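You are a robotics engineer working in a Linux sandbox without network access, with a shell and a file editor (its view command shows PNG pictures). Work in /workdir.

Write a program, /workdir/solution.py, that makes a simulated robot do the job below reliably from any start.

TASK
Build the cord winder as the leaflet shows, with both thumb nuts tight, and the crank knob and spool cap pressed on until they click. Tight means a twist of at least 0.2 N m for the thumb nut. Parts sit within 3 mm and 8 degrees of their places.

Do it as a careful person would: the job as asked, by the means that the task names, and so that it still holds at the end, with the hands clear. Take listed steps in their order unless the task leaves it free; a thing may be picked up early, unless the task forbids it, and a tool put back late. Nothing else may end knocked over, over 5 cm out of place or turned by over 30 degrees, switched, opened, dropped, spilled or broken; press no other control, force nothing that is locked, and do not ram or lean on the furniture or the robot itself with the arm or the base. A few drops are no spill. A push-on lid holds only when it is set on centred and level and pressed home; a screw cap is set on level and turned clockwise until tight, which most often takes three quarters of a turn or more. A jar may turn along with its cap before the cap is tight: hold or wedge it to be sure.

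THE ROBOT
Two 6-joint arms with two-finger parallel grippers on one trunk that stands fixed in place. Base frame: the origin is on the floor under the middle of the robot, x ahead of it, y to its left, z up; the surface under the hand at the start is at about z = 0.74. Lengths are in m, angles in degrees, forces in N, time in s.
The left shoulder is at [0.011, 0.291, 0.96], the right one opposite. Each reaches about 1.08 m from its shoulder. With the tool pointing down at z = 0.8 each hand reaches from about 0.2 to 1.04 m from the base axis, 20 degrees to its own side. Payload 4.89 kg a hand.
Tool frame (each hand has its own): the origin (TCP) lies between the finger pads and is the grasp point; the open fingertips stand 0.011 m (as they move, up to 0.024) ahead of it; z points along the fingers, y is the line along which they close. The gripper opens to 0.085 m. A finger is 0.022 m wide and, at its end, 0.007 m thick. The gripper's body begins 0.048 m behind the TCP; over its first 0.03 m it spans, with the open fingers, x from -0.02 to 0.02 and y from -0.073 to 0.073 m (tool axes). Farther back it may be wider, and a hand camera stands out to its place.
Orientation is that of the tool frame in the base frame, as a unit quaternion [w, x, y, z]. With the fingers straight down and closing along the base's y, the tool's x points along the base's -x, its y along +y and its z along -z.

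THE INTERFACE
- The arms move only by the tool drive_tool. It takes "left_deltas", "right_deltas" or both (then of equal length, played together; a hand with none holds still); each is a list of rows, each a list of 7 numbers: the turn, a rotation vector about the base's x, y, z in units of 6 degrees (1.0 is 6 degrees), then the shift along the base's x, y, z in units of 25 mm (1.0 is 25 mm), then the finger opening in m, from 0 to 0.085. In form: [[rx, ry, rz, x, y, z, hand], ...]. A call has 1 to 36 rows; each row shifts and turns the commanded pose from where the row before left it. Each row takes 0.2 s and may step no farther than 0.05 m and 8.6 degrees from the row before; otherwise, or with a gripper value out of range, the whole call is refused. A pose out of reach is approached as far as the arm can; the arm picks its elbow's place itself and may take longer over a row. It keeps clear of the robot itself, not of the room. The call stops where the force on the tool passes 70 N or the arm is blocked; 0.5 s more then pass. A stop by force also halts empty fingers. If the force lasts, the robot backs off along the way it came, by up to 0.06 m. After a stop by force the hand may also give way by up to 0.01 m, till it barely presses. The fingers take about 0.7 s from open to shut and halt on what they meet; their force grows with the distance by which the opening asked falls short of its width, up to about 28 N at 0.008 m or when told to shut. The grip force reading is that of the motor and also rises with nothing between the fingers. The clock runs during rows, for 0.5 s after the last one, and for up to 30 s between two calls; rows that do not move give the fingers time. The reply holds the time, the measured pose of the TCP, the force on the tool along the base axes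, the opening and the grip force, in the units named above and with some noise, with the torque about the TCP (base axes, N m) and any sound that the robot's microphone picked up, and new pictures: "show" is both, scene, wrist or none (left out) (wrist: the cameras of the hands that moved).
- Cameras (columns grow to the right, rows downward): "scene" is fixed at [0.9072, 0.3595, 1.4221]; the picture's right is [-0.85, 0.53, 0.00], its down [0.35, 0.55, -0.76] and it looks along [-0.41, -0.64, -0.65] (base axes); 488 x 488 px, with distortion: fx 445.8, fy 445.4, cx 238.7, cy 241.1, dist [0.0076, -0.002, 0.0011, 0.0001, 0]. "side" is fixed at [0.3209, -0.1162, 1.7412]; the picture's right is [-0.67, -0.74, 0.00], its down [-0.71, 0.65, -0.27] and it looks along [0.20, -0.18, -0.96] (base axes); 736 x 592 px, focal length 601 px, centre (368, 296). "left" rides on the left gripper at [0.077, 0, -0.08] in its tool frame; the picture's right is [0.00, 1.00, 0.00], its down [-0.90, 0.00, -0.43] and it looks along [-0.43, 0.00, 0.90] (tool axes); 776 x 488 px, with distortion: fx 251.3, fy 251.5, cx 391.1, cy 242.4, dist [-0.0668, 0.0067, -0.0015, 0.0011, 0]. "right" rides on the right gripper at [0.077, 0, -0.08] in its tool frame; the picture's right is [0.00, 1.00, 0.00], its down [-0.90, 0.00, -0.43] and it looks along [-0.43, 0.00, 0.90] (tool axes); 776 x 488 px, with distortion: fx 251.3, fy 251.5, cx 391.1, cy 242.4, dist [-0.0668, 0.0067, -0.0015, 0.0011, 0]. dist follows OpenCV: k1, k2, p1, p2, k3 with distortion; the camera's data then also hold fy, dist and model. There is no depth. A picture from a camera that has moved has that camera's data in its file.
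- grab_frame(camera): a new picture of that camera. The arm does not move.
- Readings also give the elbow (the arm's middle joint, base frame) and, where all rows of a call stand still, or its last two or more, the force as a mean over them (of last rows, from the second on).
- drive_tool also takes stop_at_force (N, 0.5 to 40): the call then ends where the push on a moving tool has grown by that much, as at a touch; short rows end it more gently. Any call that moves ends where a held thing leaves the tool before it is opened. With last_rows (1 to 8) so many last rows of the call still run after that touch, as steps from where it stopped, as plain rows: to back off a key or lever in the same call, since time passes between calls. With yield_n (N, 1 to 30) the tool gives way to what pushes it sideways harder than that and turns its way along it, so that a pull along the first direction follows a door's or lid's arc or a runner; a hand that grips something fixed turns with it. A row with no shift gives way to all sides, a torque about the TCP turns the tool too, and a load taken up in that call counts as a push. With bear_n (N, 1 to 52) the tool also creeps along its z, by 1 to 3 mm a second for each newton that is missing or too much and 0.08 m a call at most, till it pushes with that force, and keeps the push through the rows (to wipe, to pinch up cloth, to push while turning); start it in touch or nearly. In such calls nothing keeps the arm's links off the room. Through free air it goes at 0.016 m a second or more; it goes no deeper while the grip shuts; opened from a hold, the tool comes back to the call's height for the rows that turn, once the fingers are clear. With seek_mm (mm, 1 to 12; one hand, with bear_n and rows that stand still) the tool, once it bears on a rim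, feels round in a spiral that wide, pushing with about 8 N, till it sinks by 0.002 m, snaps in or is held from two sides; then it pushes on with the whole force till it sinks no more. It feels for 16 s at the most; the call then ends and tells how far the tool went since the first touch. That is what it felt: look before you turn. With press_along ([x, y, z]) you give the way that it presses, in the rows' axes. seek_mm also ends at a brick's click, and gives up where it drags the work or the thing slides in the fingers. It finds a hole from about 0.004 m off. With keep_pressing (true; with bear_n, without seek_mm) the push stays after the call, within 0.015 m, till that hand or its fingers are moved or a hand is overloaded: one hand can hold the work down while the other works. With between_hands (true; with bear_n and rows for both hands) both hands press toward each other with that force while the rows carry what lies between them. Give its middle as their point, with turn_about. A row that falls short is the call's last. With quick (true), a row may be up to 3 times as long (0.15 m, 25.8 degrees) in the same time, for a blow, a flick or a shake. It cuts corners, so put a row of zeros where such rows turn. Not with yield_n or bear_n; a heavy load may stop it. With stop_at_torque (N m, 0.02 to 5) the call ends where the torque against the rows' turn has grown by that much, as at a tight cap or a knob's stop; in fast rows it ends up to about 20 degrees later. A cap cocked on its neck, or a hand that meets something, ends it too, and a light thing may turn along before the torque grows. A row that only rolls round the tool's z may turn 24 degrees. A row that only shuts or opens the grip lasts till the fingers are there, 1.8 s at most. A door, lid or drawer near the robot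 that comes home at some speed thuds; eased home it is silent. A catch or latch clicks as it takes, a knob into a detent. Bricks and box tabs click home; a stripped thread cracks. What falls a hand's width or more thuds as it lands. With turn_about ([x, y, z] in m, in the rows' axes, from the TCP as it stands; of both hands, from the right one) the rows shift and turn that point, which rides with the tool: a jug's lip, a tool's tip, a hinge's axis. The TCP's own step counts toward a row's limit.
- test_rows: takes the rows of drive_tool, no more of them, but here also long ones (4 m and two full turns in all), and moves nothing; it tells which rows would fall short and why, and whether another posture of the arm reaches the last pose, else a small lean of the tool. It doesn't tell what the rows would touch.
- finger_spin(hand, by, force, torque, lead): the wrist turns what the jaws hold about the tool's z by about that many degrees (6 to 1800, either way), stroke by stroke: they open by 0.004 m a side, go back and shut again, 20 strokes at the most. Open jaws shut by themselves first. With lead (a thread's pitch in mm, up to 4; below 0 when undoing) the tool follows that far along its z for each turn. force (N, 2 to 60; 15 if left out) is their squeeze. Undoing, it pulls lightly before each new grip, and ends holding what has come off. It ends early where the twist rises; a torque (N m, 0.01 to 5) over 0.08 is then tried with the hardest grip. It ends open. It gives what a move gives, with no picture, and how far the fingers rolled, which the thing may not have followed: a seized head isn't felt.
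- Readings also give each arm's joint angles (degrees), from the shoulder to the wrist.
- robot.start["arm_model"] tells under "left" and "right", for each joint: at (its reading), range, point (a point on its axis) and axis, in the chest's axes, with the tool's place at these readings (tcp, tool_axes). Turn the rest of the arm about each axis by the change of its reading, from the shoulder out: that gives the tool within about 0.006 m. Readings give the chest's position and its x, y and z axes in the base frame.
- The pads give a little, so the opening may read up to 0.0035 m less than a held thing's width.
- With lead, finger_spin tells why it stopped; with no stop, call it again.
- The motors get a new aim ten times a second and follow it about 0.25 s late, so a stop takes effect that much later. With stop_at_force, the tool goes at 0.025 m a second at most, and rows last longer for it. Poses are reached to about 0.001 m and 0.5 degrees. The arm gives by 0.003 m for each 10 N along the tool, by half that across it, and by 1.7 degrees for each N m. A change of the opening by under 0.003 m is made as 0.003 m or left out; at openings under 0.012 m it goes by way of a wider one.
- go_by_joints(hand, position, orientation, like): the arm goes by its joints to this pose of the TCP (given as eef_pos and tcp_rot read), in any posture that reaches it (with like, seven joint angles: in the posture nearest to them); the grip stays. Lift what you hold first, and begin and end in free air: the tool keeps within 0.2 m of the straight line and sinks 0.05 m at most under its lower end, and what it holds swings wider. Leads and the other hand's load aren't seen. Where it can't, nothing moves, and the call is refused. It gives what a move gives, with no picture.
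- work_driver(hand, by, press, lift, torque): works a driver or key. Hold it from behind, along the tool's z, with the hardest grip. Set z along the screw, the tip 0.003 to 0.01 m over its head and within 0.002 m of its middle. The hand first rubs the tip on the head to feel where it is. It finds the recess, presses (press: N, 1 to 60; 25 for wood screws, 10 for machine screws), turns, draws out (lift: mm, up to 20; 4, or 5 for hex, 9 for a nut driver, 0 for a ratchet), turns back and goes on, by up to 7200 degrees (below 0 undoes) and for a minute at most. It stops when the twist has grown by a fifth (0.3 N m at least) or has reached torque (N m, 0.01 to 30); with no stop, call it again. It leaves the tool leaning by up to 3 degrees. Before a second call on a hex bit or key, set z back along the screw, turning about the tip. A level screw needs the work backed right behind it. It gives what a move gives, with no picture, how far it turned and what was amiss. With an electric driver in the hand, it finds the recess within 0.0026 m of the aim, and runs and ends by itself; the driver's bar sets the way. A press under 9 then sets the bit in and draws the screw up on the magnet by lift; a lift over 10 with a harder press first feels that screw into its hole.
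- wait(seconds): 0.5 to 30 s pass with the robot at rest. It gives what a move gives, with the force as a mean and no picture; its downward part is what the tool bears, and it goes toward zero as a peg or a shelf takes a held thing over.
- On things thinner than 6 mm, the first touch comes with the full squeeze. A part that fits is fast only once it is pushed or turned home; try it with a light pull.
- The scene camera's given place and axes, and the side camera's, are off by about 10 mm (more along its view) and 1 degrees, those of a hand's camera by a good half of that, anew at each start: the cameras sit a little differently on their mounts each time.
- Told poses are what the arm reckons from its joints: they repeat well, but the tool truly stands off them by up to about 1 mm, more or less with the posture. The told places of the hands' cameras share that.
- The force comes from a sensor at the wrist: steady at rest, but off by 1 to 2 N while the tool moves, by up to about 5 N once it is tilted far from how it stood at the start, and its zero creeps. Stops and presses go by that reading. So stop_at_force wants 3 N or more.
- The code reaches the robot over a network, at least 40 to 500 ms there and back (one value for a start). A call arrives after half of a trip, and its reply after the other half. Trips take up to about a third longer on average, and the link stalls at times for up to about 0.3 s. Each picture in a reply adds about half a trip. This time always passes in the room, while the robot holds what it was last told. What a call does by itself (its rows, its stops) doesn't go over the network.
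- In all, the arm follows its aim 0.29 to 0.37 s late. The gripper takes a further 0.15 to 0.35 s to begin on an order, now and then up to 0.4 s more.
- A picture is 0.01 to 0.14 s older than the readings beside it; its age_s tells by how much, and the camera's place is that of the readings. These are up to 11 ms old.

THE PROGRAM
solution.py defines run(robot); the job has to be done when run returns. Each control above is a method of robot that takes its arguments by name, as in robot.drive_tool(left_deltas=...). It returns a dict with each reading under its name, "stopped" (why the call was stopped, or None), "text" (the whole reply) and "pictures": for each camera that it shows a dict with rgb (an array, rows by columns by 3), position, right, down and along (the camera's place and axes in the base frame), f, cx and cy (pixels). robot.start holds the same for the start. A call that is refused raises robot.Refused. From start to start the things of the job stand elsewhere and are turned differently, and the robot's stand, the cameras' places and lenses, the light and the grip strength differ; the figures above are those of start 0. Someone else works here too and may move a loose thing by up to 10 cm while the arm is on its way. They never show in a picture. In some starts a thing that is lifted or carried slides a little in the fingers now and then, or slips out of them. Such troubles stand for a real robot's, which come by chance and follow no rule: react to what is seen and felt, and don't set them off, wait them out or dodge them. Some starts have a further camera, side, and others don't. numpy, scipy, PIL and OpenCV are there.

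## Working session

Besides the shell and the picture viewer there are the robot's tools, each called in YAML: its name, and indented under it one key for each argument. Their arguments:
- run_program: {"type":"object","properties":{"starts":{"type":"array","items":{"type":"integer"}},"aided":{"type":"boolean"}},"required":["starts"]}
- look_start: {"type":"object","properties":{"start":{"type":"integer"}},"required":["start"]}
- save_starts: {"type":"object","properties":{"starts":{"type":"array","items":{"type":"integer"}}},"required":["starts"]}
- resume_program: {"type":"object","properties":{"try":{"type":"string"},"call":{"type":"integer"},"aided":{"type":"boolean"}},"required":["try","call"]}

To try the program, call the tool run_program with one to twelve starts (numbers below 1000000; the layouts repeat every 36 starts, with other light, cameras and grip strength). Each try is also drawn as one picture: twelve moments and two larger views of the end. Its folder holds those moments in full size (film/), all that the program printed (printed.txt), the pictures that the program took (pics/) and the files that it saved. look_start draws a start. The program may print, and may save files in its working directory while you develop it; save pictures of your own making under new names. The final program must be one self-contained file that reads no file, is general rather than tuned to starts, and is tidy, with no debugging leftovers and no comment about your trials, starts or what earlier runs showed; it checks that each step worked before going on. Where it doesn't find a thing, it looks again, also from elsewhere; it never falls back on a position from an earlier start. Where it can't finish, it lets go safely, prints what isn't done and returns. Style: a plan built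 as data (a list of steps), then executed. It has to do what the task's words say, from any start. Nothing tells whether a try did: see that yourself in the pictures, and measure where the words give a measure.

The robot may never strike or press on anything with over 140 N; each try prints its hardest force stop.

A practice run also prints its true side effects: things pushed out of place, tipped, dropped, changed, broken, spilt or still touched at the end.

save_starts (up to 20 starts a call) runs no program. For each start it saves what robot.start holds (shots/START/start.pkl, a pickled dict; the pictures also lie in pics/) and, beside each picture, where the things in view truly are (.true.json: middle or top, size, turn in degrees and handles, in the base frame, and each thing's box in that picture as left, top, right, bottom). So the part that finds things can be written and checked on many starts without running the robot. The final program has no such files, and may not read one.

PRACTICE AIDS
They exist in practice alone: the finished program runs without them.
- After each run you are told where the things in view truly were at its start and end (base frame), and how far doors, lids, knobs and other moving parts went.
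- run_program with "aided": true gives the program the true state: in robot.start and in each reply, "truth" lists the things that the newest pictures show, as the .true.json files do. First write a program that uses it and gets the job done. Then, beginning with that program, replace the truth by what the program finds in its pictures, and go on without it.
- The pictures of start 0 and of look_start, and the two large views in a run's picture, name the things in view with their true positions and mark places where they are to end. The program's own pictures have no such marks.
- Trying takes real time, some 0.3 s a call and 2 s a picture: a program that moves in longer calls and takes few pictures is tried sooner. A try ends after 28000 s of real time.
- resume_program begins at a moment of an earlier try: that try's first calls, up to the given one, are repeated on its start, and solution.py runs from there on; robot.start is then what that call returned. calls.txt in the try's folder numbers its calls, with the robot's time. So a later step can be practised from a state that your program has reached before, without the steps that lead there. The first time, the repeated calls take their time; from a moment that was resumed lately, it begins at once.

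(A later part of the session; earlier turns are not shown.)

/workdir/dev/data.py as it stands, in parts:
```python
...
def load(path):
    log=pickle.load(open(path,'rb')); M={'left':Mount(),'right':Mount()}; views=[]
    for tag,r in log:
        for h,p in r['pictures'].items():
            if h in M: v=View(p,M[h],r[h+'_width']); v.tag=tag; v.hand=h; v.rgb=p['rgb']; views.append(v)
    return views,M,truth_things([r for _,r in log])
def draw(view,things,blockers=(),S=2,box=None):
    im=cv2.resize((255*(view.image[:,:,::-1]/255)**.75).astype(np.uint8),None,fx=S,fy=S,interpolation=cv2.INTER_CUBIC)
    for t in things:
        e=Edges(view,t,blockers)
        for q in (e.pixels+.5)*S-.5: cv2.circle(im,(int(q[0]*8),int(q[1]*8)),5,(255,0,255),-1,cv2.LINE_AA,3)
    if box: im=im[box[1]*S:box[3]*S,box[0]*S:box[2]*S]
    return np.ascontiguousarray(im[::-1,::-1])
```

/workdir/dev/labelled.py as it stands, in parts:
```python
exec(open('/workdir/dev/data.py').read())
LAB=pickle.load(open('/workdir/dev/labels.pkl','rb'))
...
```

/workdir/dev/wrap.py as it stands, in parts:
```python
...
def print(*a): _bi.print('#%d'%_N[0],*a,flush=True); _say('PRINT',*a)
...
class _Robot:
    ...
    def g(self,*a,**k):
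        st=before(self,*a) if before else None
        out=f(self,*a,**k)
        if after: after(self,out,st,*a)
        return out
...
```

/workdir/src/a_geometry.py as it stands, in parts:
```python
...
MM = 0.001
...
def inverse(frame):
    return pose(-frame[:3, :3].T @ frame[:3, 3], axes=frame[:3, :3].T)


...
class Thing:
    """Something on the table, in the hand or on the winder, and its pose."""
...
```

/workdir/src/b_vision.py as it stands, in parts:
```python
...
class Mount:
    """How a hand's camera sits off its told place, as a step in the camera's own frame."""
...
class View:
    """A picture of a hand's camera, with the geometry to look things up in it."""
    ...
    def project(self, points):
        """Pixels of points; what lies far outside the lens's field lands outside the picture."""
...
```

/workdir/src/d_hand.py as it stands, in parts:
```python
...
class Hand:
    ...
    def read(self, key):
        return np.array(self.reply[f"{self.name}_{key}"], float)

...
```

```bash
cd /workdir; cut -c1-230 runs/014_start0/dev.log
```

```text
#16 t38 survey [-6.8  3.  14.4 -1.3  5.1 -4. ] [ 2.6  0.5 -3.9  3.4  5.8 -0.2] [('leaflet', 950, -263), ('base', 785, -299), ('bridge', 531, -341), ('large gear', 496, -24), ('idler gear', 677, -16), ('spool', 544, -602), ('spindl
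#16 t38 STEP study_base base cpu 16
#19 t64  mount [ 2.9 -1.  -3.4 -1.5  4.   0. ]
#19 t64 STEP put_on large gear cpu 16
#20 t65  grasp large gear right lean 0 roll 67
#21 t70  recognise large gear True [-0.   0.4 41.7] 0.61
#21 t70  grasp large gear right lean 0 roll 109
#24 t78    drive_ right {'stop_at_force': 6} [496.5 -23.  774.9] F [-1.  -0.4  0. ] w41.7  
#25 t80  held large gear w17.7 [-0.5  0.6  0.3  0.3  0.   0.3]
#26 t84  base [ 0.1 -0.3 -0. ] 0.71
#26 t84  hold [ 0.2  0.1 -0.  -0.  -0.  -0.1] 0.48
#27 t86  base [-0.1 -0.4 -0. ] 0.70
#27 t86  hold [ 0.  -0.1 -0.  -0.  -0.  -0. ] 0.49
#29 t91    drive_ right {'stop_at_force': 4} [ 783.5 -252.7  790.4] F [0.1 0.4 0.8] w17.7 stopped in row 15 (right hand): force 
#30 t93    drive_ right {'bear_n': 4} [ 783.5 -252.7  790.4] F [-1.2  0.1  4.4] w17.7  
#30 t93  lowered [ 0.2  0.4 -0.3  0.2 -0.2 -0.1]
#33 t98  base [ 0.1  0.6 -0. ] 0.71
#33 t98  confirmed large gear 0.61 yaw 59.5
#33 t98 STEP put_on spindle gear cpu 18
#34 t100  grasp spindle gear right lean 0 roll 67
#35 t104  recognise spindle gear True [ 0.3  0.2 -0.1] 0.59
#35 t104  grasp spindle gear right lean 0 roll 67
#38 t112    drive_ right {'stop_at_force': 6} [ 810.3 -111.9  776. ] F [-0.4 -0.7  0.1] w40.5  
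#39 t114  held spindle gear w16.0 [-0.6 -0.1 -0.5  0.   0.2  1.5]
#40 t117  base [ 0.4 -0.4  0.1] 0.71
#40 t117  hold [ 0.   0.2 -0.   0.   0.  -0.7] 0.68
#41 t119  base [-0.3  0.2 -0. ] 0.70
#41 t119  hold [ 0.  -0.  -0.   0.   0.  -0.1] 0.63
#43 t124    drive_ right {'stop_at_force': 4} [ 785.3 -331.6  791.6] F [-0.7  0.   1.4] w16.0 stopped in row 15 (right hand): force 
#44 t126    drive_ right {'bear_n': 4} [ 785.3 -331.6  791.6] F [-1.7 -0.2  5.1] w16.0  
#44 t126  lowered [-0.4  0.1  0.  -0.1  0.1 -0.2]
#47 t131  base [-0.1 -0.1 -0.1] 0.74
#47 t131  confirmed spindle gear 0.45 yaw 71.1
#47 t131 STEP put_on idler gear cpu 21
#48 t132  grasp idler gear right lean 0 roll 69
#49 t137  recognise idler gear True [-0.2  0.2 -0.1] 0.62
#49 t137  grasp idler gear right lean 0 roll 50
#52 t146    drive_ right {'stop_at_force': 6} [676.5 -16.3 763.1] F [-0.6 -0.9  0.6] w67.2  
#53 t148  held idler gear w43.2 [-0.3  0.8  0.3  0.  -0.   0.1]
#54 t153  base [-0.1  0.1  0. ] 0.70
#54 t153  hold [ 0.   0.  -0.   0.   0.  -0.3] 0.73
#55 t154  base [0.2 0.1 0. ] 0.55
#55 t154  hold [-0.   0.  -0.  -0.  -0.   0.2] 0.73
#57 t158    drive_ right {'stop_at_force': 4} [ 785.1 -300.1  787.4] F [-0.6  0.4  0.9] w43.2 stopped in row 6 (right hand): force 
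#58 t162    drive_ right {'bear_n': 4} [ 784.7 -300.   778.6] F [-1.8  1.   4.2] w43.2  
#58 t162  wiggle (0.0005, 3.0) sank 8.8
#59 t163    drive_ right {'stop_at_force': 4} [ 784.7 -300.   778.6] F [-0.9  0.6  0.7] w43.2 stopped in row 4 (right hand): force 
#60 t165    drive_ right {'bear_n': 4} [ 784.7 -300.   778.6] F [-2.1  0.1  4.4] w43.2  
#60 t165  lowered [-0.4  0.1 -0.1  0.1  0.1  0.2]
#63 t170  base [-0.1 -0.  -0. ] 0.72
#63 t170  confirmed idler gear 0.72 yaw 93.1
#63 t170 STEP put_on bridge cpu 24
#64 t172  grasp bridge right lean 0 roll 54
#65 t175  recognise bridge True [-0.1  0.6 -0.1] 0.98
#65 t175  grasp bridge right lean 0 roll 54
#68 t182    drive_ right {'stop_at_force': 6} [ 529.8 -340.5  765.2] F [-0.9  0.3  0.3] w55.9  
#69 t184  held bridge w32.0 [ 0.1  0.4 -0.7 -0.1  0.  -0. ]
#70 t190  base [0.1 0.2 0. ] 0.86
#70 t190  hold [-0.2 -0.  -0.4  0.  -0.4  0. ] 0.78
#71 t192  base [-0.5 -0.1  0. ] 0.86
#71 t192  hold [ 0.  0. -0. -0. -0. -0.] 0.79
#74 t203    drive_ right {'stop_at_force': 4} [ 784.2 -281.9  792.4] F [-1.  -0.1  1.2] w32.0 stopped in row 36 (right hand): force 
#75 t204    drive_ right {'bear_n': 4} [ 784.  -282.3  792.4] F [-1.2 -0.2  3. ] w32.0  
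#75 t204  lowered [ 0.2 -0.  -0.4  0.1 -0.4  0.2]
#78 t210  base [ 0.   0.6 -0. ] 0.86
#78 t210  confirmed bridge 0.92 yaw 0.2
#78 t210 STEP screw_on thumb nut cpu 25
#79 t211  arc [256.7 -63.3]
#79 t211  grasp thumb nut right lean 0 roll -88
#80 t215  recognise thumb nut True [0.1 0.3 1.2] 0.81
#80 t215  grasp thumb nut right lean 0 roll -76
#83 t222    drive_ right {'stop_at_force': 6} [ 583.7 -120.7  766.7] F [-1.   0.2  0.7] w49.6  
#85 t227 PRINT thumb nut: the fingers did not close on the thumb nut as they should
#86 t228  arc [256.7 -63.3]
#86 t228  grasp thumb nut right lean 0 roll -77
#87 t231  recognise thumb nut False [-1.  -1.8 -0.2] 0.06
#90 t241  seek thumb nut [ 582.6 -122.4  747.5] -> thumb nut [ 634.8 -130.   747.5]
#90 t241  grasp thumb nut right lean 0 roll 66
#91 t244  recognise thumb nut True [-0.6 -0.  -1.7] 0.73
#91 t244  grasp thumb nut right lean 0 roll 64
#94 t252    drive_ right {'stop_at_force': 6} [ 634.4 -130.2  766.1] F [-0.9  0.1  0.9] w49.1  
#95 t254  held thumb nut w26.0 [-0.2  0.7  0.4 -0.   0.   0.2]
#96 t258  base [-0.7 -0.5  0.5] 0.53
#96 t258  hold [-0.2 -0.  -0.  -0.   0.  -0. ] 0.83
#97 t259  base [-0.  -0.2  0. ] 0.55
#97 t259  hold [ 0.  -0.1 -0.   0.  -0.   0. ] 0.82
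#99 t263    drive_ right {'stop_at_force': 4} [ 782.3 -188.   813. ] F [-0.6 -1.6 -0.8] w26.0 stopped in row 6 (right hand): force 
#100 t267    drive_ right {'bear_n': 4} [ 782.4 -188.3  808.6] F [-3.6 -3.6  3.4] w26.0  
#100 t267  wiggle (0.0005, 0.0) sank 4.4
#101 t268    drive_ right {'stop_at_force': 4} [ 782.4 -188.3  808.6] F [-0.9 -0.8  1. ] w26.0 stopped in row 4 (right hand): force 
#102 t270    drive_ right {'bear_n': 4} [ 782.4 -188.3  808.6] F [-2.1 -0.4  4.8] w26.0  
#102 t270  lowered [-1.  -0.1  5.6 -0.   0.  -0.1]
#103 t274    drive_ right {'bear_n': 4} [ 782.  -188.4  808.2] F [1.3 1.5 2.6] w26.0  
#105 t281  base [1.  0.2 0.2] 0.48
#120 t346    drive_ right {'stop_at_torque': 0.09} [ 782.3 -187.6  802.5] F [-0.7 -1.   0.3] w25.7 stopped in row 8 (right hand): the torque grew by the amount asked 
#122 t353  base [-0.2 -0.   0. ] 0.51
#124 t368    finger right {'hand': 'right', 'by': 80.0, 'force': 40, 'torque': 0.33, 'lead': 1.0} [ 782.1 -188.1  803.5] F [ 0.  -0.9  0.6] w38.4 the twist at the wrist rose to the torque asked for fingers rolled: 7.0|strokes: 2
#126 t371  base [-0.9 -0.2 -0.3] 0.69
#126 t371  confirmed thumb nut 0.60 yaw 50.0
#126 t371 STEP screw_on thumb nut cpu 27
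#127 t372  arc [229.6 129.6]
#127 t372  grasp thumb nut right lean 0 roll 100
#128 t377  recognise thumb nut True [ 0.5  0.8 -2. ] 0.75
#128 t377  grasp thumb nut right lean 0 roll 68
#131 t384    drive_ right {'stop_at_force': 6} [642.2  78.3 766.9] F [-0.5 -0.2  0.5] w49.6  
#132 t386  held thumb nut w26.0 [-0.3  0.2 -0.4  0.1 -0.   0. ]
#133 t391  base [-0.2 -1.4 -0.2] 0.59
#133 t391  hold [-0.2  0.9 -0.4  4.   0.7 -3.1] 0.88
#134 t392  base [ 0.3 -0.1 -0. ] 0.56
#134 t392  hold [-0.1  0.  -0.   0.  -0.   0. ] 0.89
#136 t396    drive_ right {'stop_at_force': 4} [ 784.5 -374.6  809.7] F [-0.8  0.3  0.4] w26.0 stopped in row 8 (right hand): force 
#137 t398    drive_ right {'bear_n': 4} [ 784.5 -374.6  809.7] F [-1.8  0.7  4. ] w26.0  
#137 t398  lowered [-0.   0.1  5.5  0.1  0.1  0.1]
#138 t402    drive_ right {'bear_n': 4} [ 787.  -374.9  809.5] F [0.3 2.1 4.1] w26.0  
#140 t408  base [1.1 0.3 0.7] 0.49
#183 t529    drive_ right {'stop_at_torque': 0.09} [ 785.6 -376.2  802.7] F [-0.1  1.5 -0.2] w25.7 stopped in row 5 (right hand): the torque grew by the amount asked 
#185 t534  base [0.4 0.  0. ] 0.49
#187 t554    finger right {'hand': 'right', 'by': 80.0, 'force': 40, 'torque': 0.33, 'lead': 1.0} [ 785.7 -376.3  802.1] F [-1.  -0.7  0.5] w39.3 the twist at the wrist rose to the torque asked for fingers rolled: 59.0|strokes: 2
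#189 t557  base [-1.8  1.1 -0.6] 0.66
#189 t557  confirmed thumb nut 0.50 yaw 29.9
#189 t557 STEP put_on crank cpu 29
#190 t558  grasp crank right lean 0 roll 26
#191 t564  recognise crank True [ 0.1  0.5 -0.1] 0.68
#191 t564  grasp crank right lean 0 roll 36
#194 t571    drive_ right {'stop_at_force': 6} [ 673.5 -471.1  765.3] F [-0.7 -0.2  0.3] w48.5  
#195 t573  held crank w24.0 [ 0.4  0.3 -0.   0.2 -0.1  0.4]
#196 t577  base [ 1.1  0.2 -0.2] 0.84
#196 t577  hold [ 0.   0.  -0.   0.   0.   0.1] 0.78
#197 t579  base [ 0.4 -0.6  0. ] 0.77
#197 t579  hold [-0.  0. -0. -0. -0.  0.] 0.73
#199 t584    drive_ right {'stop_at_force': 4} [ 783.7 -252.7  804.1] F [-0.2  0.4  0.3] w24.0 stopped in row 12 (right hand): force 
#200 t585    drive_ right {'bear_n': 4} [ 783.6 -252.9  804. ] F [-1.   0.5  3.9] w24.0  
#200 t585  lowered [ 0.2  0.1 -0.2  0.  -0.1 -0.1]
#203 t590  base [-0.6  0.2 -0. ] 0.83
#203 t590  confirmed crank 0.78 yaw 179.4
#203 t590 STEP press_on crank knob cpu 30
#204 t592  grasp crank knob right lean 0 roll 104
#205 t595  recognise crank knob True [-0.3  0.   1. ] 0.91
#205 t595  grasp crank knob right lean 0 roll 105
#208 t603    drive_ right {'stop_at_force': 6} [ 640.4 -238.6  770.1] F [-0.4  0.   0. ] w42.8  
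#209 t604  held crank knob w18.4 [-0.5 -0.2  0.6  0.3 -0.  -0.1]
#210 t607  base [0.  0.1 0. ] 0.83
#210 t607  hold [-0.2  0.6 -0.2  0.9  0.3 -1.5] 0.95
#211 t609  base [ 0.3 -0.3 -0. ] 0.82
#211 t609  hold [ 0. -0. -0.  0. -0.  0.] 0.85
#213 t613    drive_ right {'stop_at_force': 4} [ 783.3 -215.5  835.8] F [-1.3  0.5  0.5] w18.4 stopped in row 7 (right hand): force 
#214 t614    drive_ right {'bear_n': 4} [ 783.1 -215.4  833.1] F [-1.   0.3  0.2] w18.4  
#214 t614  lowered [-0.4  0.8 10.   0.1 -0.1  0. ]
#215 t618    drive_ right {'stop_at_force': 28} [ 783.7 -215.1  822.1] F [-2.   0.6 13.9] w18.4  
#220 t631    drive_ right {'stop_at_force': 36} [ 783.4 -216.5  843.3] F [-2.1  0.3 21. ] w0.0  heard: snap
#222 t634  base [-0.6  0.7 -0. ] 0.83
#222 t634  confirmed crank knob 0.93 yaw 80.6
#222 t634 STEP turn_crank crank cpu 31
#223 t638  base [-0.6 -0.6 -0. ] 0.82
#225 t643    drive_ right {'stop_at_force': 6} [ 783.5 -215.6  822.9] F [-0.7  0.4  0.5] w28.4  
#226 t645  held crank knob w19.2 [-0.4 -0.3  0.3  0.  -0.2  0.1]
#227 t650    drive_ right {'stop_at_force': 12} [ 815.  -232.7  823.1] F [-1.   0.1  0.3] w19.2  
#229 t654  base [0.4 0.3 0. ] 0.86
#229 t654 STEP put_on spool cpu 32
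#229 t654  grasp spool right lean 0 roll -31
#230 t659  recognise spool True [-0.4  0.8 14. ] 0.81
#230 t659  grasp spool right lean 0 roll -38
#233 t666    drive_ right {'stop_at_force': 6} [ 543.6 -601.3  761.7] F [-1.4  0.   0. ] w70.4  
#234 t669  held spool w46.1 [ 0.4  0.1  0.6  0.2 -0.  -0.4]
#235 t674  base [ 0.9 -0.5  0.1] 0.79
#235 t674  hold [-0.1 -0.1  0.  -0.  -0.  -1.4] 0.64
#236 t677  base [-1.5  0.4 -0.1] 0.73
#236 t677  hold [ 0.   0.  -0.  -0.  -0.  -0.2] 0.74
#239 t684    drive_ right {'stop_at_force': 4} [ 785.8 -330.8  838.1] F [-1.  -0.5  1. ] w46.1 stopped in row 13 (right hand): force 
#240 t688    drive_ right {'bear_n': 4} [ 786.3 -331.3  838. ] F [-1.4  0.4  4.6] w46.1  
#240 t688  wiggle (0.0005, 8.333333333333332) sank 0.1
#241 t689    drive_ right {'stop_at_force': 4} [ 786.2 -331.3  838. ] F [-1.4  0.7  1.2] w46.1 stopped in row 4 (right hand): force 
#242 t694    drive_ right {'bear_n': 4} [ 785.8 -331.   829.2] F [-0.9 -0.4  0.3] w46.1  
#242 t694  wiggle (np.float64(0.0011), np.float64(16.666666666666664)) sank 8.8
#243 t698    drive_ right {'stop_at_force': 4} [ 785.5 -331.1  800.6] F [-1.7 -0.3  0.7] w46.1 stopped in row 17 (right hand): force 
#244 t699    drive_ right {'bear_n': 4} [ 785.6 -330.8  800.6] F [-3.9 -2.1  4.6] w46.1  
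#244 t699  lowered [ 0.1  0.7  0.   0.3 -0.2 -0.1]
#247 t704  base [-0.1  0.1  0.1] 0.75
#247 t704  confirmed spool 0.41 yaw -83.2
#247 t704 STEP press_on spool cap cpu 33
#248 t706  grasp spool cap right lean 0 roll 60
#249 t709  recognise spool cap True [-0.3 -0.1  1.1] 0.96
#249 t709  grasp spool cap right lean 0 roll 51
#252 t716    drive_ right {'stop_at_force': 6} [ 686.2 -257.8  767.1] F [-0.5 -0.3  0.6] w47.9  
#253 t718  held spool cap w24.0 [-0.5 -0.  -0.8  0.   0.1 -0.2]
#254 t721  base [ 1.4 -0.5 -0. ] 0.81
#254 t721  hold [-0.   0.  -0.   0.  -0.   0.1] 0.94
#255 t723  base [-0.2 -0.   0. ] 0.81
#255 t723  hold [-0.1 -0.1 -0.   0.  -0.   0.1] 0.75
#257 t727    drive_ right {'stop_at_force': 4} [ 784.9 -331.4  852.2] F [-0.6  0.6  0.1] w24.0  
#258 t728    drive_ right {'bear_n': 4} [ 785.2 -331.3  848.5] F [-0.4 -0.1  2.3] w24.0  
#258 t728  lowered [-0.1  0.   1.4  0.1 -0.  -0. ]
#259 t731    drive_ right {'stop_at_force': 28} [ 785.9 -331.1  847.1] F [-2.   0.5 18.1] w24.0  heard: snap
#262 t736  base [ 0.3  0.1 -0. ] 0.79
#262 t736  confirmed spool cap 0.72 yaw 87.0
#262 t736 STEP put_on cord guide cpu 34
#262 t736  grasp cord guide right lean 0 roll 114
#263 t740  recognise cord guide True [-0.   0.2 68. ] 0.58
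#263 t740  grasp cord guide right lean -10 roll 98
#266 t748    drive_ right {'stop_at_force': 6} [ 540.4 -476.7  769.7] F [-1.3 -0.9  0.7] w42.0  
#267 t750  held cord guide w18.0 [ 0.7 -0.2  0.8 -0.2  0.  -0.2]
#268 t754  hold [ 0.   0.1 -0.   0.  -0.  -0.2] 0.58
#270 t758    drive_ right {'stop_at_force': 4} [ 526.8 -481.9  769.4] F [ 0.  -0.4  0.5] w18.0 stopped in row 8 (right hand): force 
#272 t761  set down cord guide [ 530.2 -480.5  766.2]
#272 t761  grasp cord guide right lean 0 roll -56
#273 t765  recognise cord guide True [-0.6 -1.   0. ] 0.47
#273 t765  grasp cord guide right lean 0 roll -56
#277 t774    drive_ right {'stop_at_force': 6} [ 531.6 -481.2  767.9] F [-0.1  0.3  0.6] w47.9  
#278 t776  held cord guide w24.0 [ 0.5 -0.5  0.4 -0.2  0.2  0.5]
#279 t779  base [-0.9  0.7 -0.1] 0.82
#279 t779  hold [-4.4  0.1 -4.6 -0.  -0.3  0.3] 0.57
#280 t781  base [-0.1 -0.2  0. ] 0.82
#280 t781  hold [-0.   0.  -0.  -0.   0.   0.1] 0.55
#282 t785    drive_ right {'stop_at_force': 4} [ 786.5 -409.6  797.8] F [-1.5 -0.4  0.4] w24.0 stopped in row 7 (right hand): force 
#283 t789    drive_ right {'bear_n': 4} [ 786.4 -409.7  797.8] F [-0.8  0.5  2.6] w24.0  
#283 t789  wiggle (0.0005, 1.6666666666666665) sank 0.0
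#284 t790    drive_ right {'stop_at_force': 4} [ 786.5 -409.7  797.8] F [-0.6  0.5  0.9] w24.0 stopped in row 3 (right hand): force 
#285 t794    drive_ right {'bear_n': 4} [ 786.5 -410.   797.7] F [-1.1  0.6  4.7] w24.0  
#285 t794  wiggle (np.float64(0.0011), np.float64(3.333333333333333)) sank 0.1
#286 t796    drive_ right {'stop_at_force': 4} [ 786.4 -409.9  797.8] F [-0.2  0.3  1.5] w24.0 stopped in row 3 (right hand): force 
#287 t800    drive_ right {'bear_n': 4} [ 786.4 -409.8  797.7] F [-0.3 -1.5  3.5] w24.0  
#287 t800  wiggle (np.float64(0.0017), 5) sank 0.1
#288 t802    drive_ right {'stop_at_force': 4} [ 786.4 -409.7  797.8] F [-0.6 -0.3  0.2] w24.0 stopped in row 3 (right hand): force 
#289 t806    drive_ right {'bear_n': 4} [ 786.7 -410.4  797.7] F [-0.9 -2.   3.9] w24.0  
#289 t806  wiggle (np.float64(0.0023), 5) sank 0.1
#289 t806 PRINT cord guide: the cord guide does not go down
#290 t810  hold [ 0.   0.1 -0.   0.  -0.   0.2] 0.56
#292 t814    drive_ right {'stop_at_force': 4} [ 706.8 -508.2  767.8] F [-0.9 -0.8  1. ] w24.0 stopped in row 11 (right hand): force 
#294 t818  set down cord guide [ 710.3 -509.8  766.2]
#295 t819  grasp cord guide right lean 0 roll -9
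#296 t822  recognise cord guide True [ 3.9  0.3 -0.2] 0.46
#296 t822  grasp cord guide right lean 0 roll -10
#299 t829    drive_ right {'stop_at_force': 6} [ 706.8 -507.9  767.6] F [-1.1  0.1  0.4] w48.5  
#300 t831  held cord guide w24.0 [ 0.6 -0.4  0.7 -0.2 -0.2  0.4]
#301 t834  base [ 0.1  0.3 -0. ] 0.82
#301 t834  hold [-4.5 -0.  -4.5 -0.  -0.1  0.1] 0.58
#302 t836  base [-0.1 -0.2  0.1] 0.77
#302 t836  hold [-0.  -0.1 -0.  -0.   0.  -0.1] 0.54
#304 t840    drive_ right {'stop_at_force': 4} [ 787.2 -409.9  797.7] F [-1.2  0.2  0.6] w24.0 stopped in row 8 (right hand): force 
#305 t844    drive_ right {'bear_n': 4} [ 786.8 -409.3  797.6] F [-1.6  0.1  4.5] w24.0  
#305 t844  wiggle (0.0005, 1.6666666666666665) sank 0.1
#306 t846    drive_ right {'stop_at_force': 4} [ 786.7 -409.2  797.7] F [-1.2  0.5  1.1] w24.0 stopped in row 3 (right hand): force 
#307 t850    drive_ right {'bear_n': 4} [ 787.  -410.   797.4] F [-0.1 -0.5  3.9] w24.0  
#307 t850  wiggle (np.float64(0.0011), np.float64(3.333333333333333)) sank 0.3
#308 t851    drive_ right {'stop_at_force': 4} [ 786.9 -409.9  797.5] F [-0.5  0.1  1. ] w24.0 stopped in row 3 (right hand): force 
#309 t856    drive_ right {'bear_n': 4} [ 786.5 -409.2  797.5] F [-0.9 -0.2  4.7] w24.0  
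#309 t856  wiggle (np.float64(0.0017), 5) sank -0.0
#310 t857    drive_ right {'stop_at_force': 4} [ 786.5 -409.2  797.5] F [-0.1 -0.3  1.5] w24.0 stopped in row 3 (right hand): force 
#311 t861    drive_ right {'bear_n': 4} [ 787.3 -409.9  797.4] F [-0.3 -0.9  3.6] w24.0  
#311 t861  wiggle (np.float64(0.0023), 5) sank 0.1
#311 t861 PRINT cord guide: the cord guide does not go down
#312 t865  hold [ 0.1  0.1 -0.   0.   0.   0.1] 0.56
#314 t870    drive_ right {'stop_at_force': 4} [ 706.9 -508.5  767.5] F [-1.1  0.2  0.5] w24.0 stopped in row 11 (right hand): force 
#316 t873  set down cord guide [ 710.5 -509.9  766.2]
#317 t875  grasp cord guide right lean 0 roll -9
#318 t877  recognise cord guide False [ 3.5  0.6 -4.2] 0.38
#321 t888  seek cord guide [ 707.2 -508.7  766.2] -> cord guide [ 707.1 -508.4  766.2]
#321 t888  grasp cord guide right lean 10 roll 77
#322 t891  recognise cord guide True [ 0.   0.4 -1.3] 0.48
#322 t891  grasp cord guide right lean 10 roll 76
#325 t899    drive_ right {'stop_at_force': 6} [ 708.  -505.3  771.1] F [-0.9 -0.4 -0.8] w42.3  
#326 t900  held cord guide w18.0 [ 0.7  0.1 -0.7  0.1 -0.   1.1]
#327 t904  hold [-0.1 -0.  -0.  -0.   0.  -0.2] 0.57
#329 t908    drive_ right {'stop_at_force': 4} [ 714.1 -510.8  771. ] F [-1.1 -0.8  1.3] w18.0 stopped in row 9 (right hand): force 
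#331 t912  set down cord guide [ 710.5 -510.1  766.2]
#331 t912  grasp cord guide right lean 0 roll -69
#332 t916  recognise cord guide True [-0.3 -0.4 -1.1] 0.49
#332 t916  grasp cord guide right lean 0 roll -71
#335 t923    drive_ right {'stop_at_force': 6} [ 710.9 -510.5  769. ] F [-0.6  0.   0.9] w47.9  
#336 t925  held cord guide w24.5 [ 0.  -0.  -0.7 -0.2 -0.2 -3.2]
#337 t928  base [ 0.   0.  -0.1] 0.82
#337 t928  hold [-4.  -0.7 -4.8  0.  -0.3  2.7] 0.55
#338 t930  base [-0.2  0.1  0. ] 0.82
#338 t930  hold [ 0.   0.  -0.   0.  -0.   0.2] 0.56
#340 t933    drive_ right {'stop_at_force': 4} [ 786.3 -409.5  799.2] F [-1.   0.1  1. ] w24.0 stopped in row 7 (right hand): force 
#341 t938    drive_ right {'bear_n': 4} [ 786.4 -409.3  799.1] F [-1.6  0.4  4.8] w24.0  
#341 t938  wiggle (0.0005, 1.6666666666666665) sank 0.1
#342 t939    drive_ right {'stop_at_force': 4} [ 786.4 -409.3  799.2] F [-0.8  0.2  1.2] w24.0 stopped in row 3 (right hand): force 
#343 t943    drive_ right {'bear_n': 4} [ 787.1 -409.2  798.9] F [-0.4 -0.9  3.7] w24.0  
#343 t943  wiggle (np.float64(0.0011), np.float64(3.333333333333333)) sank 0.3
#344 t945    drive_ right {'stop_at_force': 4} [ 787.  -409.1  798.9] F [-1.  -0.3  0.8] w24.0 stopped in row 3 (right hand): force 
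#345 t949    drive_ right {'bear_n': 4} [ 786.8 -409.2  798.9] F [-0.7 -1.2  4.2] w24.0  
#345 t949  wiggle (np.float64(0.0017), 5) sank 0.0
#346 t950    drive_ right {'stop_at_force': 4} [ 786.9 -409.2  798.9] F [-0.9  0.1  1.1] w24.0 stopped in row 3 (right hand): force 
#347 t955    drive_ right {'bear_n': 4} [ 787.  -409.5  798.9] F [-0.5 -1.3  4. ] w24.0  
#347 t955  wiggle (np.float64(0.0023), 5) sank 0.0
#347 t955 PRINT cord guide: the cord guide does not go down
#348 t959  hold [ 0.1  0.1 -0.   0.   0.   0.3] 0.56
#350 t963    drive_ right {'stop_at_force': 4} [ 706.7 -508.4  769.3] F [-1.  -0.4  0.6] w24.0 stopped in row 11 (right hand): force 
#352 t967  set down cord guide [ 710.5 -509.9  766.2]
#353 t969  grasp cord guide right lean 0 roll -9
#354 t971  recognise cord guide True [ 3.8  0.1 -1.4] 0.46
#354 t971  grasp cord guide right lean 0 roll -11
#357 t978    drive_ right {'stop_at_force': 6} [ 706.5 -508.1  767.9] F [-1.7  0.5 -0.1] w48.5  
#358 t980  held cord guide w24.0 [ 0.3 -0.5  0.3 -0.2 -0.   0.5]
#359 t984  base [ 0.2 -0.1 -0. ] 0.83
#359 t984  hold [-4.7  0.2 -4.7 -0.  -0.2 -0.2] 0.58
#360 t986  base [ 0.1 -0.1  0.1] 0.76
#360 t986  hold [ 0.  -0.1 -0.  -0.   0.  -0.1] 0.55
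#362 t989    drive_ right {'stop_at_force': 4} [ 787.  -409.2  798.2] F [-1.5  0.8  1.3] w24.0 stopped in row 7 (right hand): force 
#363 t994    drive_ right {'bear_n': 4} [ 786.7 -408.9  798.2] F [-0.6  0.2  3.2] w24.0  
#363 t994  wiggle (0.0005, 1.6666666666666665) sank -0.0
#364 t995    drive_ right {'stop_at_force': 4} [ 786.6 -408.9  798.2] F [-0.7  0.1  1.4] w24.0 stopped in row 3 (right hand): force 
#365 t999    drive_ right {'bear_n': 4} [ 787.3 -409.4  798.1] F [-0.1 -0.5  3.5] w24.0  
#365 t999  wiggle (np.float64(0.0011), np.float64(3.333333333333333)) sank 0.1
#366 t1000    drive_ right {'stop_at_force': 4} [ 787.3 -409.4  798.2] F [-0.7  0.   1. ] w24.0 stopped in row 3 (right hand): force 
#367 t1005    drive_ right {'bear_n': 4} [ 787.2 -408.9  798.2] F [ 0.2 -0.6  4. ] w24.0  
#367 t1005  wiggle (np.float64(0.0017), 5) sank 0.0
#368 t1006    drive_ right {'stop_at_force': 4} [ 787.1 -408.7  798.2] F [-0.9  0.1  1.1] w24.0 stopped in row 3 (right hand): force 
#369 t1010    drive_ right {'bear_n': 4} [ 787.4 -409.5  798.1] F [-1.6 -0.8  4. ] w24.0  
#369 t1010  wiggle (np.float64(0.0023), 5) sank 0.1
#369 t1010 PRINT cord guide: the cord guide does not go down
#369 t1010 PRINT Not done: put_on cord guide
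#370 t1015  hold [ 0.1  0.1 -0.  -0.   0.  -0.2] 0.58
#372 t1019    drive_ right {'stop_at_force': 4} [ 706.4 -507.9  768.2] F [-1.3  0.   0.9] w24.0 stopped in row 11 (right hand): force 
#374 t1022  set down cord guide [ 710.3 -509.6  766.2]
#377 t1029 END cpu 44
```

View /workdir/runs/014_start0/film.png

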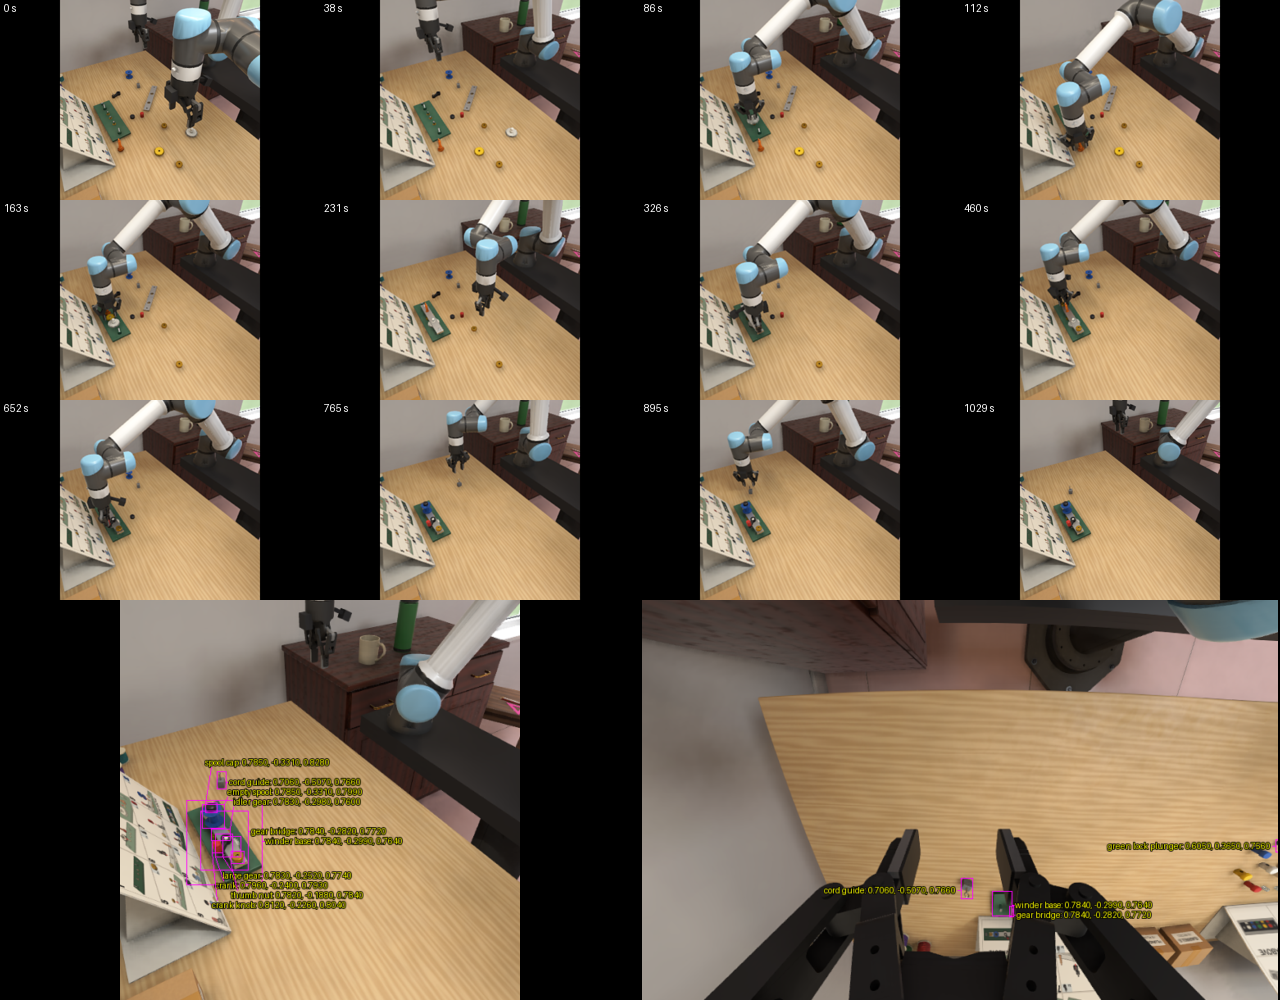

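```bash
cd /workdir; mkdir -p bak; cp -r src bak/src_014; cat dev/lib.py dev/data.py; python - <<'E'
import pickle
d=pickle.load(open('runs/014_start0/v278.pkl','rb'))
print(d.keys()); print(d['truth'] if not isinstance(d['truth'],dict) else d['truth'].keys())
E
```

```text
import sys,glob,pickle,os,json,time
for _f in sorted(glob.glob('/workdir/src/*.py')):
    exec(compile(open(_f).read(),_f,'exec'))
exec(open('/workdir/dev/lib.py').read())
NAMES={'winder base':'base','gear bridge':'bridge','empty spool':'spool'}
def truth_things(replies):
    T={}
    for r in replies:
        for t in r.get('truth',[]): T[(t['name'],tuple(t['centre']))]=t
    out=[]
    for t in T.values():
        k=NAMES.get(t['name'],t['name'])
        if k in SHAPES:
            p=np.array(t['centre']); p[2]=TABLE
            if k=='crank': p-=heading(t['yaw'])*0.0165
            out.append(Thing(k,pose(p,t['yaw'])))
    return out
def load(path):
    log=pickle.load(open(path,'rb')); M={'left':Mount(),'right':Mount()}; views=[]
    for tag,r in log:
        for h,p in r['pictures'].items():
            if h in M: v=View(p,M[h],r[h+'_width']); v.tag=tag; v.hand=h; v.rgb=p['rgb']; views.append(v)
    return views,M,truth_things([r for _,r in log])
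def draw(view,things,blockers=(),S=2,box=None):
    im=cv2.resize((255*(view.image[:,:,::-1]/255)**.75).astype(np.uint8),None,fx=S,fy=S,interpolation=cv2.INTER_CUBIC)
    for t in things:
        e=Edges(view,t,blockers)
        for q in (e.pixels+.5)*S-.5: cv2.circle(im,(int(q[0]*8),int(q[1]*8)),5,(255,0,255),-1,cv2.LINE_AA,3)
    if box: im=im[box[1]*S:box[3]*S,box[0]*S:box[2]*S]
    return np.ascontiguousarray(im[::-1,::-1])
dict_keys(['picture', 'hand', 'width', 'truth', 'mount', 'things'])
[{'name': 'winder base', 'centre': [0.784, -0.299, 0.764], 'size': [0.27, 0.09, 0.049], 'yaw': -89.0, 'tilt': 0, 'foot_top_z': [0.74, 0.789]}, {'name': 'large gear', 'centre': [0.783, -0.252, 0.774], 'size': [0.056, 0.055, 0.036], 'yaw': -137.0, 'tilt': 0, 'foot_top_z': [0.755, 0.792]}, {'name': 'idler gear', 'centre': [0.783, -0.298, 0.76], 'size': [0.044, 0.044, 0.01], 'yaw': 32.0, 'tilt': 0, 'foot_top_z': [0.755, 0.765]}, {'name': 'spindle gear', 'centre': [0.785, -0.331, 0.793], 'size': [0.028, 0.028, 0.076], 'yaw': 63.0, 'tilt': 0, 'foot_top_z': [0.755, 0.831]}, {'name': 'gear bridge', 'centre': [0.784, -0.282, 0.772], 'size': [0.216, 0.032, 0.01], 'yaw': -89.0, 'tilt': 0, 'foot_top_z': [0.767, 0.777]}, {'name': 'crank', 'centre': [0.796, -0.24, 0.793], 'size': [0.057, 0.024, 0.03], 'yaw': 43.0, 'tilt': 6, 'foot_top_z': [0.775, 0.811]}, {'name': 'empty spool', 'centre': [0.785, -0.331, 0.799], 'size': [0.046, 0.046, 0.04], 'yaw': 68.0, 'tilt': 0, 'foot_top_z': [0.779, 0.819]}, {'name': 'cord guide', 'centre': [0.531, -0.481, 0.766], 'size': [0.018, 0.024, 0.052], 'yaw': -79.0, 'tilt': 0, 'foot_top_z': [0.74, 0.792]}, {'name': 'thumb nut', 'centre': [0.782, -0.188, 0.784], 'size': [0.026, 0.026, 0.015], 'yaw': 137.0, 'tilt': 0, 'foot_top_z': [0.777, 0.792]}, {'name': 'thumb nut',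 'centre': [0.785, -0.376, 0.784], 'size': [0.026, 0.026, 0.015], 'yaw': -165.0, 'tilt': 0, 'foot_top_z': [0.777, 0.792]}, {'name': 'crank knob', 'centre': [0.812, -0.226, 0.804], 'size': [0.019, 0.019, 0.028], 'yaw': 124.0, 'tilt': 6, 'foot_top_z': [0.789, 0.819]}, {'name': 'spool cap', 'centre': [0.785, -0.331, 0.828], 'size': [0.024, 0.024, 0.015], 'yaw': -1.0, 'tilt': 0, 'foot_top_z': [0.82, 0.835]}, {'name': 'nest plate', 'centre': [0.578, 0.555, 0.747], 'size': [0.234, 0.047, 0.014], 'yaw': -92.0, 'tilt': 0, 'foot_top_z': [0.74, 0.754]}, {'name': 'green lock plunger', 'centre': [0.605, 0.365, 0.756], 'size': [0.026, 0.02, 0.031], 'yaw': -84.0, 'tilt': 0, 'foot_top_z': [0.74, 0.771]}]
```

```bash
cd /workdir; cat > dev/logs.py <<'E'
exec(open('/workdir/dev/data.py').read())
np.set_printoptions(precision=1,suppress=True,linewidth=200)
def rundir(r):
    return r if os.path.isdir(str(r)) else glob.glob('/workdir/runs/%03d_start%s'%(int(str(r).split('_')[0]),(str(r).split('_')+['*'])[1]))[0]
def calls(r): return sorted(int(os.path.basename(f)[1:-4]) for f in glob.glob(rundir(r)+'/v*.pkl'))
def raw(r,n): return pickle.load(open(rundir(r)+'/v%d.pkl'%n,'rb'))
def getview(r,n):
    d=raw(r,n); p=dict(d['picture']); p['rgb']=cv2.imdecode(p['rgb'],1)
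    m=Mount(); m.step=d['mount']; m.doubt=1.5*MM
    v=View(p,m,d['width']); v.rgb=p['rgb']; v.truth=d['truth']; v.things=[Thing(k,f) for k,f in d['things']]; v.hand=d['hand']
    return v
def rel(a,b):
    d=inverse(a)@b; return np.r_[d[:3,3]*1000,np.degrees(cv2.Rodrigues(d[:3,:3])[0].ravel())]
def crop(v,things,centre,half=70,S=4,blockers=(),label=''):
    c=v.project(np.array([centre]))[0].astype(int); H,W=v.image.shape[:2]
    x=int(np.clip(c[0]-half,0,W-2*half)); y=int(np.clip(c[1]-half,0,H-2*half))
    im=draw(v,things,blockers,S,(x,y,x+2*half,y+2*half)); cv2.putText(im,str(label),(4,16),0,.55,(0,255,255),1); return im
def sheet(ims,cols,path='/workdir/t.png'):
    ims=list(ims); ims+= [np.zeros_like(ims[0])]*(-len(ims)%cols)
    cv2.imwrite(path,np.vstack([np.hstack(ims[i:i+cols]) for i in range(0,len(ims),cols)]))
def history(r,names):
    last={}
    for n in calls(r):
        for i,t in enumerate(raw(r,n)['truth'] or []):
            if t['name'] in names:
                s=(t['centre'],t['yaw'],t['tilt'],t['foot_top_z'])
                if s not in last.setdefault(t['name'],[])[-2:]: print(n,t['name'],*s); last[t['name']].append(s)
E
python - <<'E'
exec(open('/workdir/dev/logs.py').read())
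history(14,['crank','large gear','thumb nut','crank knob','cord guide'])
ims=[]
for n in (273,278,279,280):
    v=getview(14,n); g=[t for t in v.things if t.kind=='cord guide'][0]
    if n>=279:
        v0=getview(14,278); g0=[t for t in v0.things if t.kind=='cord guide'][0]
        g.frame=v.tool@inverse(v0.tool)@g0.frame
    ims+= [crop(v,[],g.middle,70,4,label=n),crop(v,[g],g.middle,70,4)]
sheet(ims[0::2][1:]+ims[1::2][1:],3)
E
```

```text
4 large gear [0.496, -0.023, 0.758] -17.0 0 [0.74, 0.776]
4 crank [0.689, -0.465, 0.755] 19.0 0 [0.74, 0.77]
4 cord guide [0.541, -0.473, 0.766] -20.0 0 [0.74, 0.792]
4 thumb nut [0.583, -0.121, 0.747] 88.0 0 [0.74, 0.755]
4 thumb nut [0.642, 0.078, 0.747] -177.0 0 [0.74, 0.755]
4 crank knob [0.64, -0.239, 0.754] 179.0 0 [0.74, 0.768]
25 large gear [0.496, -0.022, 0.758] -17.0 0 [0.74, 0.777]
26 large gear [0.784, -0.252, 0.823] -85.0 0 [0.804, 0.841]
27 large gear [0.784, -0.252, 0.8] -85.0 0 [0.781, 0.818]
33 large gear [0.784, -0.252, 0.774] -85.0 0 [0.755, 0.792]
84 thumb nut [0.634, -0.13, 0.747] 84.0 0 [0.74, 0.755]
95 thumb nut [0.634, -0.13, 0.748] 84.0 1 [0.74, 0.755]
95 thumb nut [0.642, 0.078, 0.747] -177.0 0 [0.74, 0.755]
96 thumb nut [0.783, -0.188, 0.826] 161.0 1 [0.818, 0.834]
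97 thumb nut [0.782, -0.187, 0.804] 161.0 1 [0.796, 0.811]
97 thumb nut [0.642, 0.078, 0.747] -177.0 0 [0.74, 0.755]
105 large gear [0.783, -0.252, 0.774] -85.0 0 [0.755, 0.792]
105 thumb nut [0.782, -0.188, 0.79] 41.0 0 [0.783, 0.798]
122 thumb nut [0.782, -0.188, 0.784] 150.0 0 [0.777, 0.792]
122 thumb nut [0.642, 0.078, 0.747] -177.0 0 [0.74, 0.755]
126 thumb nut [0.782, -0.188, 0.784] 136.0 0 [0.777, 0.792]
132 thumb nut [0.642, 0.078, 0.748] -177.0 1 [0.74, 0.755]
133 thumb nut [0.787, -0.375, 0.827] -144.0 0 [0.82, 0.835]
134 thumb nut [0.782, -0.188, 0.784] 136.0 0 [0.777, 0.792]
134 thumb nut [0.786, -0.375, 0.805] -141.0 4 [0.796, 0.813]
140 thumb nut [0.785, -0.376, 0.79] 129.0 0 [0.783, 0.798]
185 thumb nut [0.782, -0.188, 0.784] 137.0 0 [0.777, 0.792]
185 thumb nut [0.785, -0.376, 0.784] -135.0 0 [0.777, 0.792]
189 thumb nut [0.785, -0.376, 0.784] -165.0 0 [0.777, 0.792]
191 thumb nut [0.782, -0.188, 0.784] 137.0 0 [0.777, 0.792]
196 crank [0.783, -0.235, 0.837] 91.0 0 [0.822, 0.852]
197 crank [0.784, -0.236, 0.814] 90.0 0 [0.799, 0.829]
203 crank [0.783, -0.235, 0.794] 91.0 3 [0.777, 0.81]
209 crank knob [0.64, -0.238, 0.754] 179.0 0 [0.74, 0.768]
210 crank knob [0.783, -0.215, 0.852] -179.0 0 [0.838, 0.866]
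211 crank knob [0.783, -0.216, 0.83] 172.0 1 [0.815, 0.844]
222 large gear [0.783, -0.252, 0.774] -86.0 0 [0.755, 0.792]
222 crank knob [0.783, -0.215, 0.806] 172.0 3 [0.791, 0.82]
229 large gear [0.783, -0.251, 0.774] -144.0 0 [0.755, 0.792]
229 crank [0.797, -0.242, 0.793] 34.0 5 [0.776, 0.811]
229 crank knob [0.814, -0.23, 0.804] 116.0 5 [0.789, 0.819]
247 large gear [0.783, -0.252, 0.774] -137.0 0 [0.755, 0.792]
247 crank [0.796, -0.24, 0.793] 42.0 6 [0.775, 0.811]
247 crank knob [0.812, -0.226, 0.804] 124.0 6 [0.789, 0.819]
262 crank [0.796, -0.24, 0.793] 43.0 6 [0.775, 0.811]
267 cord guide [0.542, -0.473, 0.766] -20.0 0 [0.74, 0.792]
268 cord guide [0.531, -0.48, 0.785] -80.0 0 [0.759, 0.812]
273 cord guide [0.53, -0.481, 0.766] -80.0 0 [0.74, 0.792]
278 cord guide [0.531, -0.481, 0.766] -79.0 0 [0.74, 0.792]
279 cord guide [0.786, -0.414, 0.826] -89.0 1 [0.8, 0.853]
280 cord guide [0.786, -0.408, 0.808] -89.0 1 [0.782, 0.835]
290 cord guide [0.705, -0.506, 0.789] -30.0 0 [0.763, 0.816]
296 cord guide [0.706, -0.508, 0.766] -30.0 0 [0.74, 0.792]
300 cord guide [0.706, -0.507, 0.766] -29.0 0 [0.74, 0.792]
301 cord guide [0.786, -0.413, 0.826] -89.0 0 [0.8, 0.853]
302 cord guide [0.786, -0.409, 0.807] -89.0 0 [0.781, 0.834]
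312 cord guide [0.705, -0.507, 0.789] -30.0 0 [0.763, 0.816]
318 cord guide [0.706, -0.508, 0.766] -29.0 0 [0.74, 0.792]
326 cord guide [0.706, -0.508, 0.766] -30.0 0 [0.74, 0.792]
327 cord guide [0.71, -0.51, 0.787] -90.0 0 [0.761, 0.813]
332 cord guide [0.71, -0.51, 0.766] -90.0 0 [0.74, 0.792]
336 cord guide [0.711, -0.51, 0.766] -91.0 0 [0.74, 0.792]
337 cord guide [0.787, -0.413, 0.826] -86.0 0 [0.8, 0.853]
338 cord guide [0.786, -0.408, 0.809] -89.0 0 [0.783, 0.835]
348 cord guide [0.705, -0.507, 0.79] -30.0 0 [0.763, 0.816]
354 cord guide [0.706, -0.508, 0.766] -29.0 0 [0.74, 0.792]
359 cord guide [0.786, -0.413, 0.826] -89.0 0 [0.8, 0.852]
360 cord guide [0.786, -0.409, 0.808] -89.0 0 [0.781, 0.834]
370 cord guide [0.705, -0.507, 0.789] -29.0 0 [0.763, 0.815]
```

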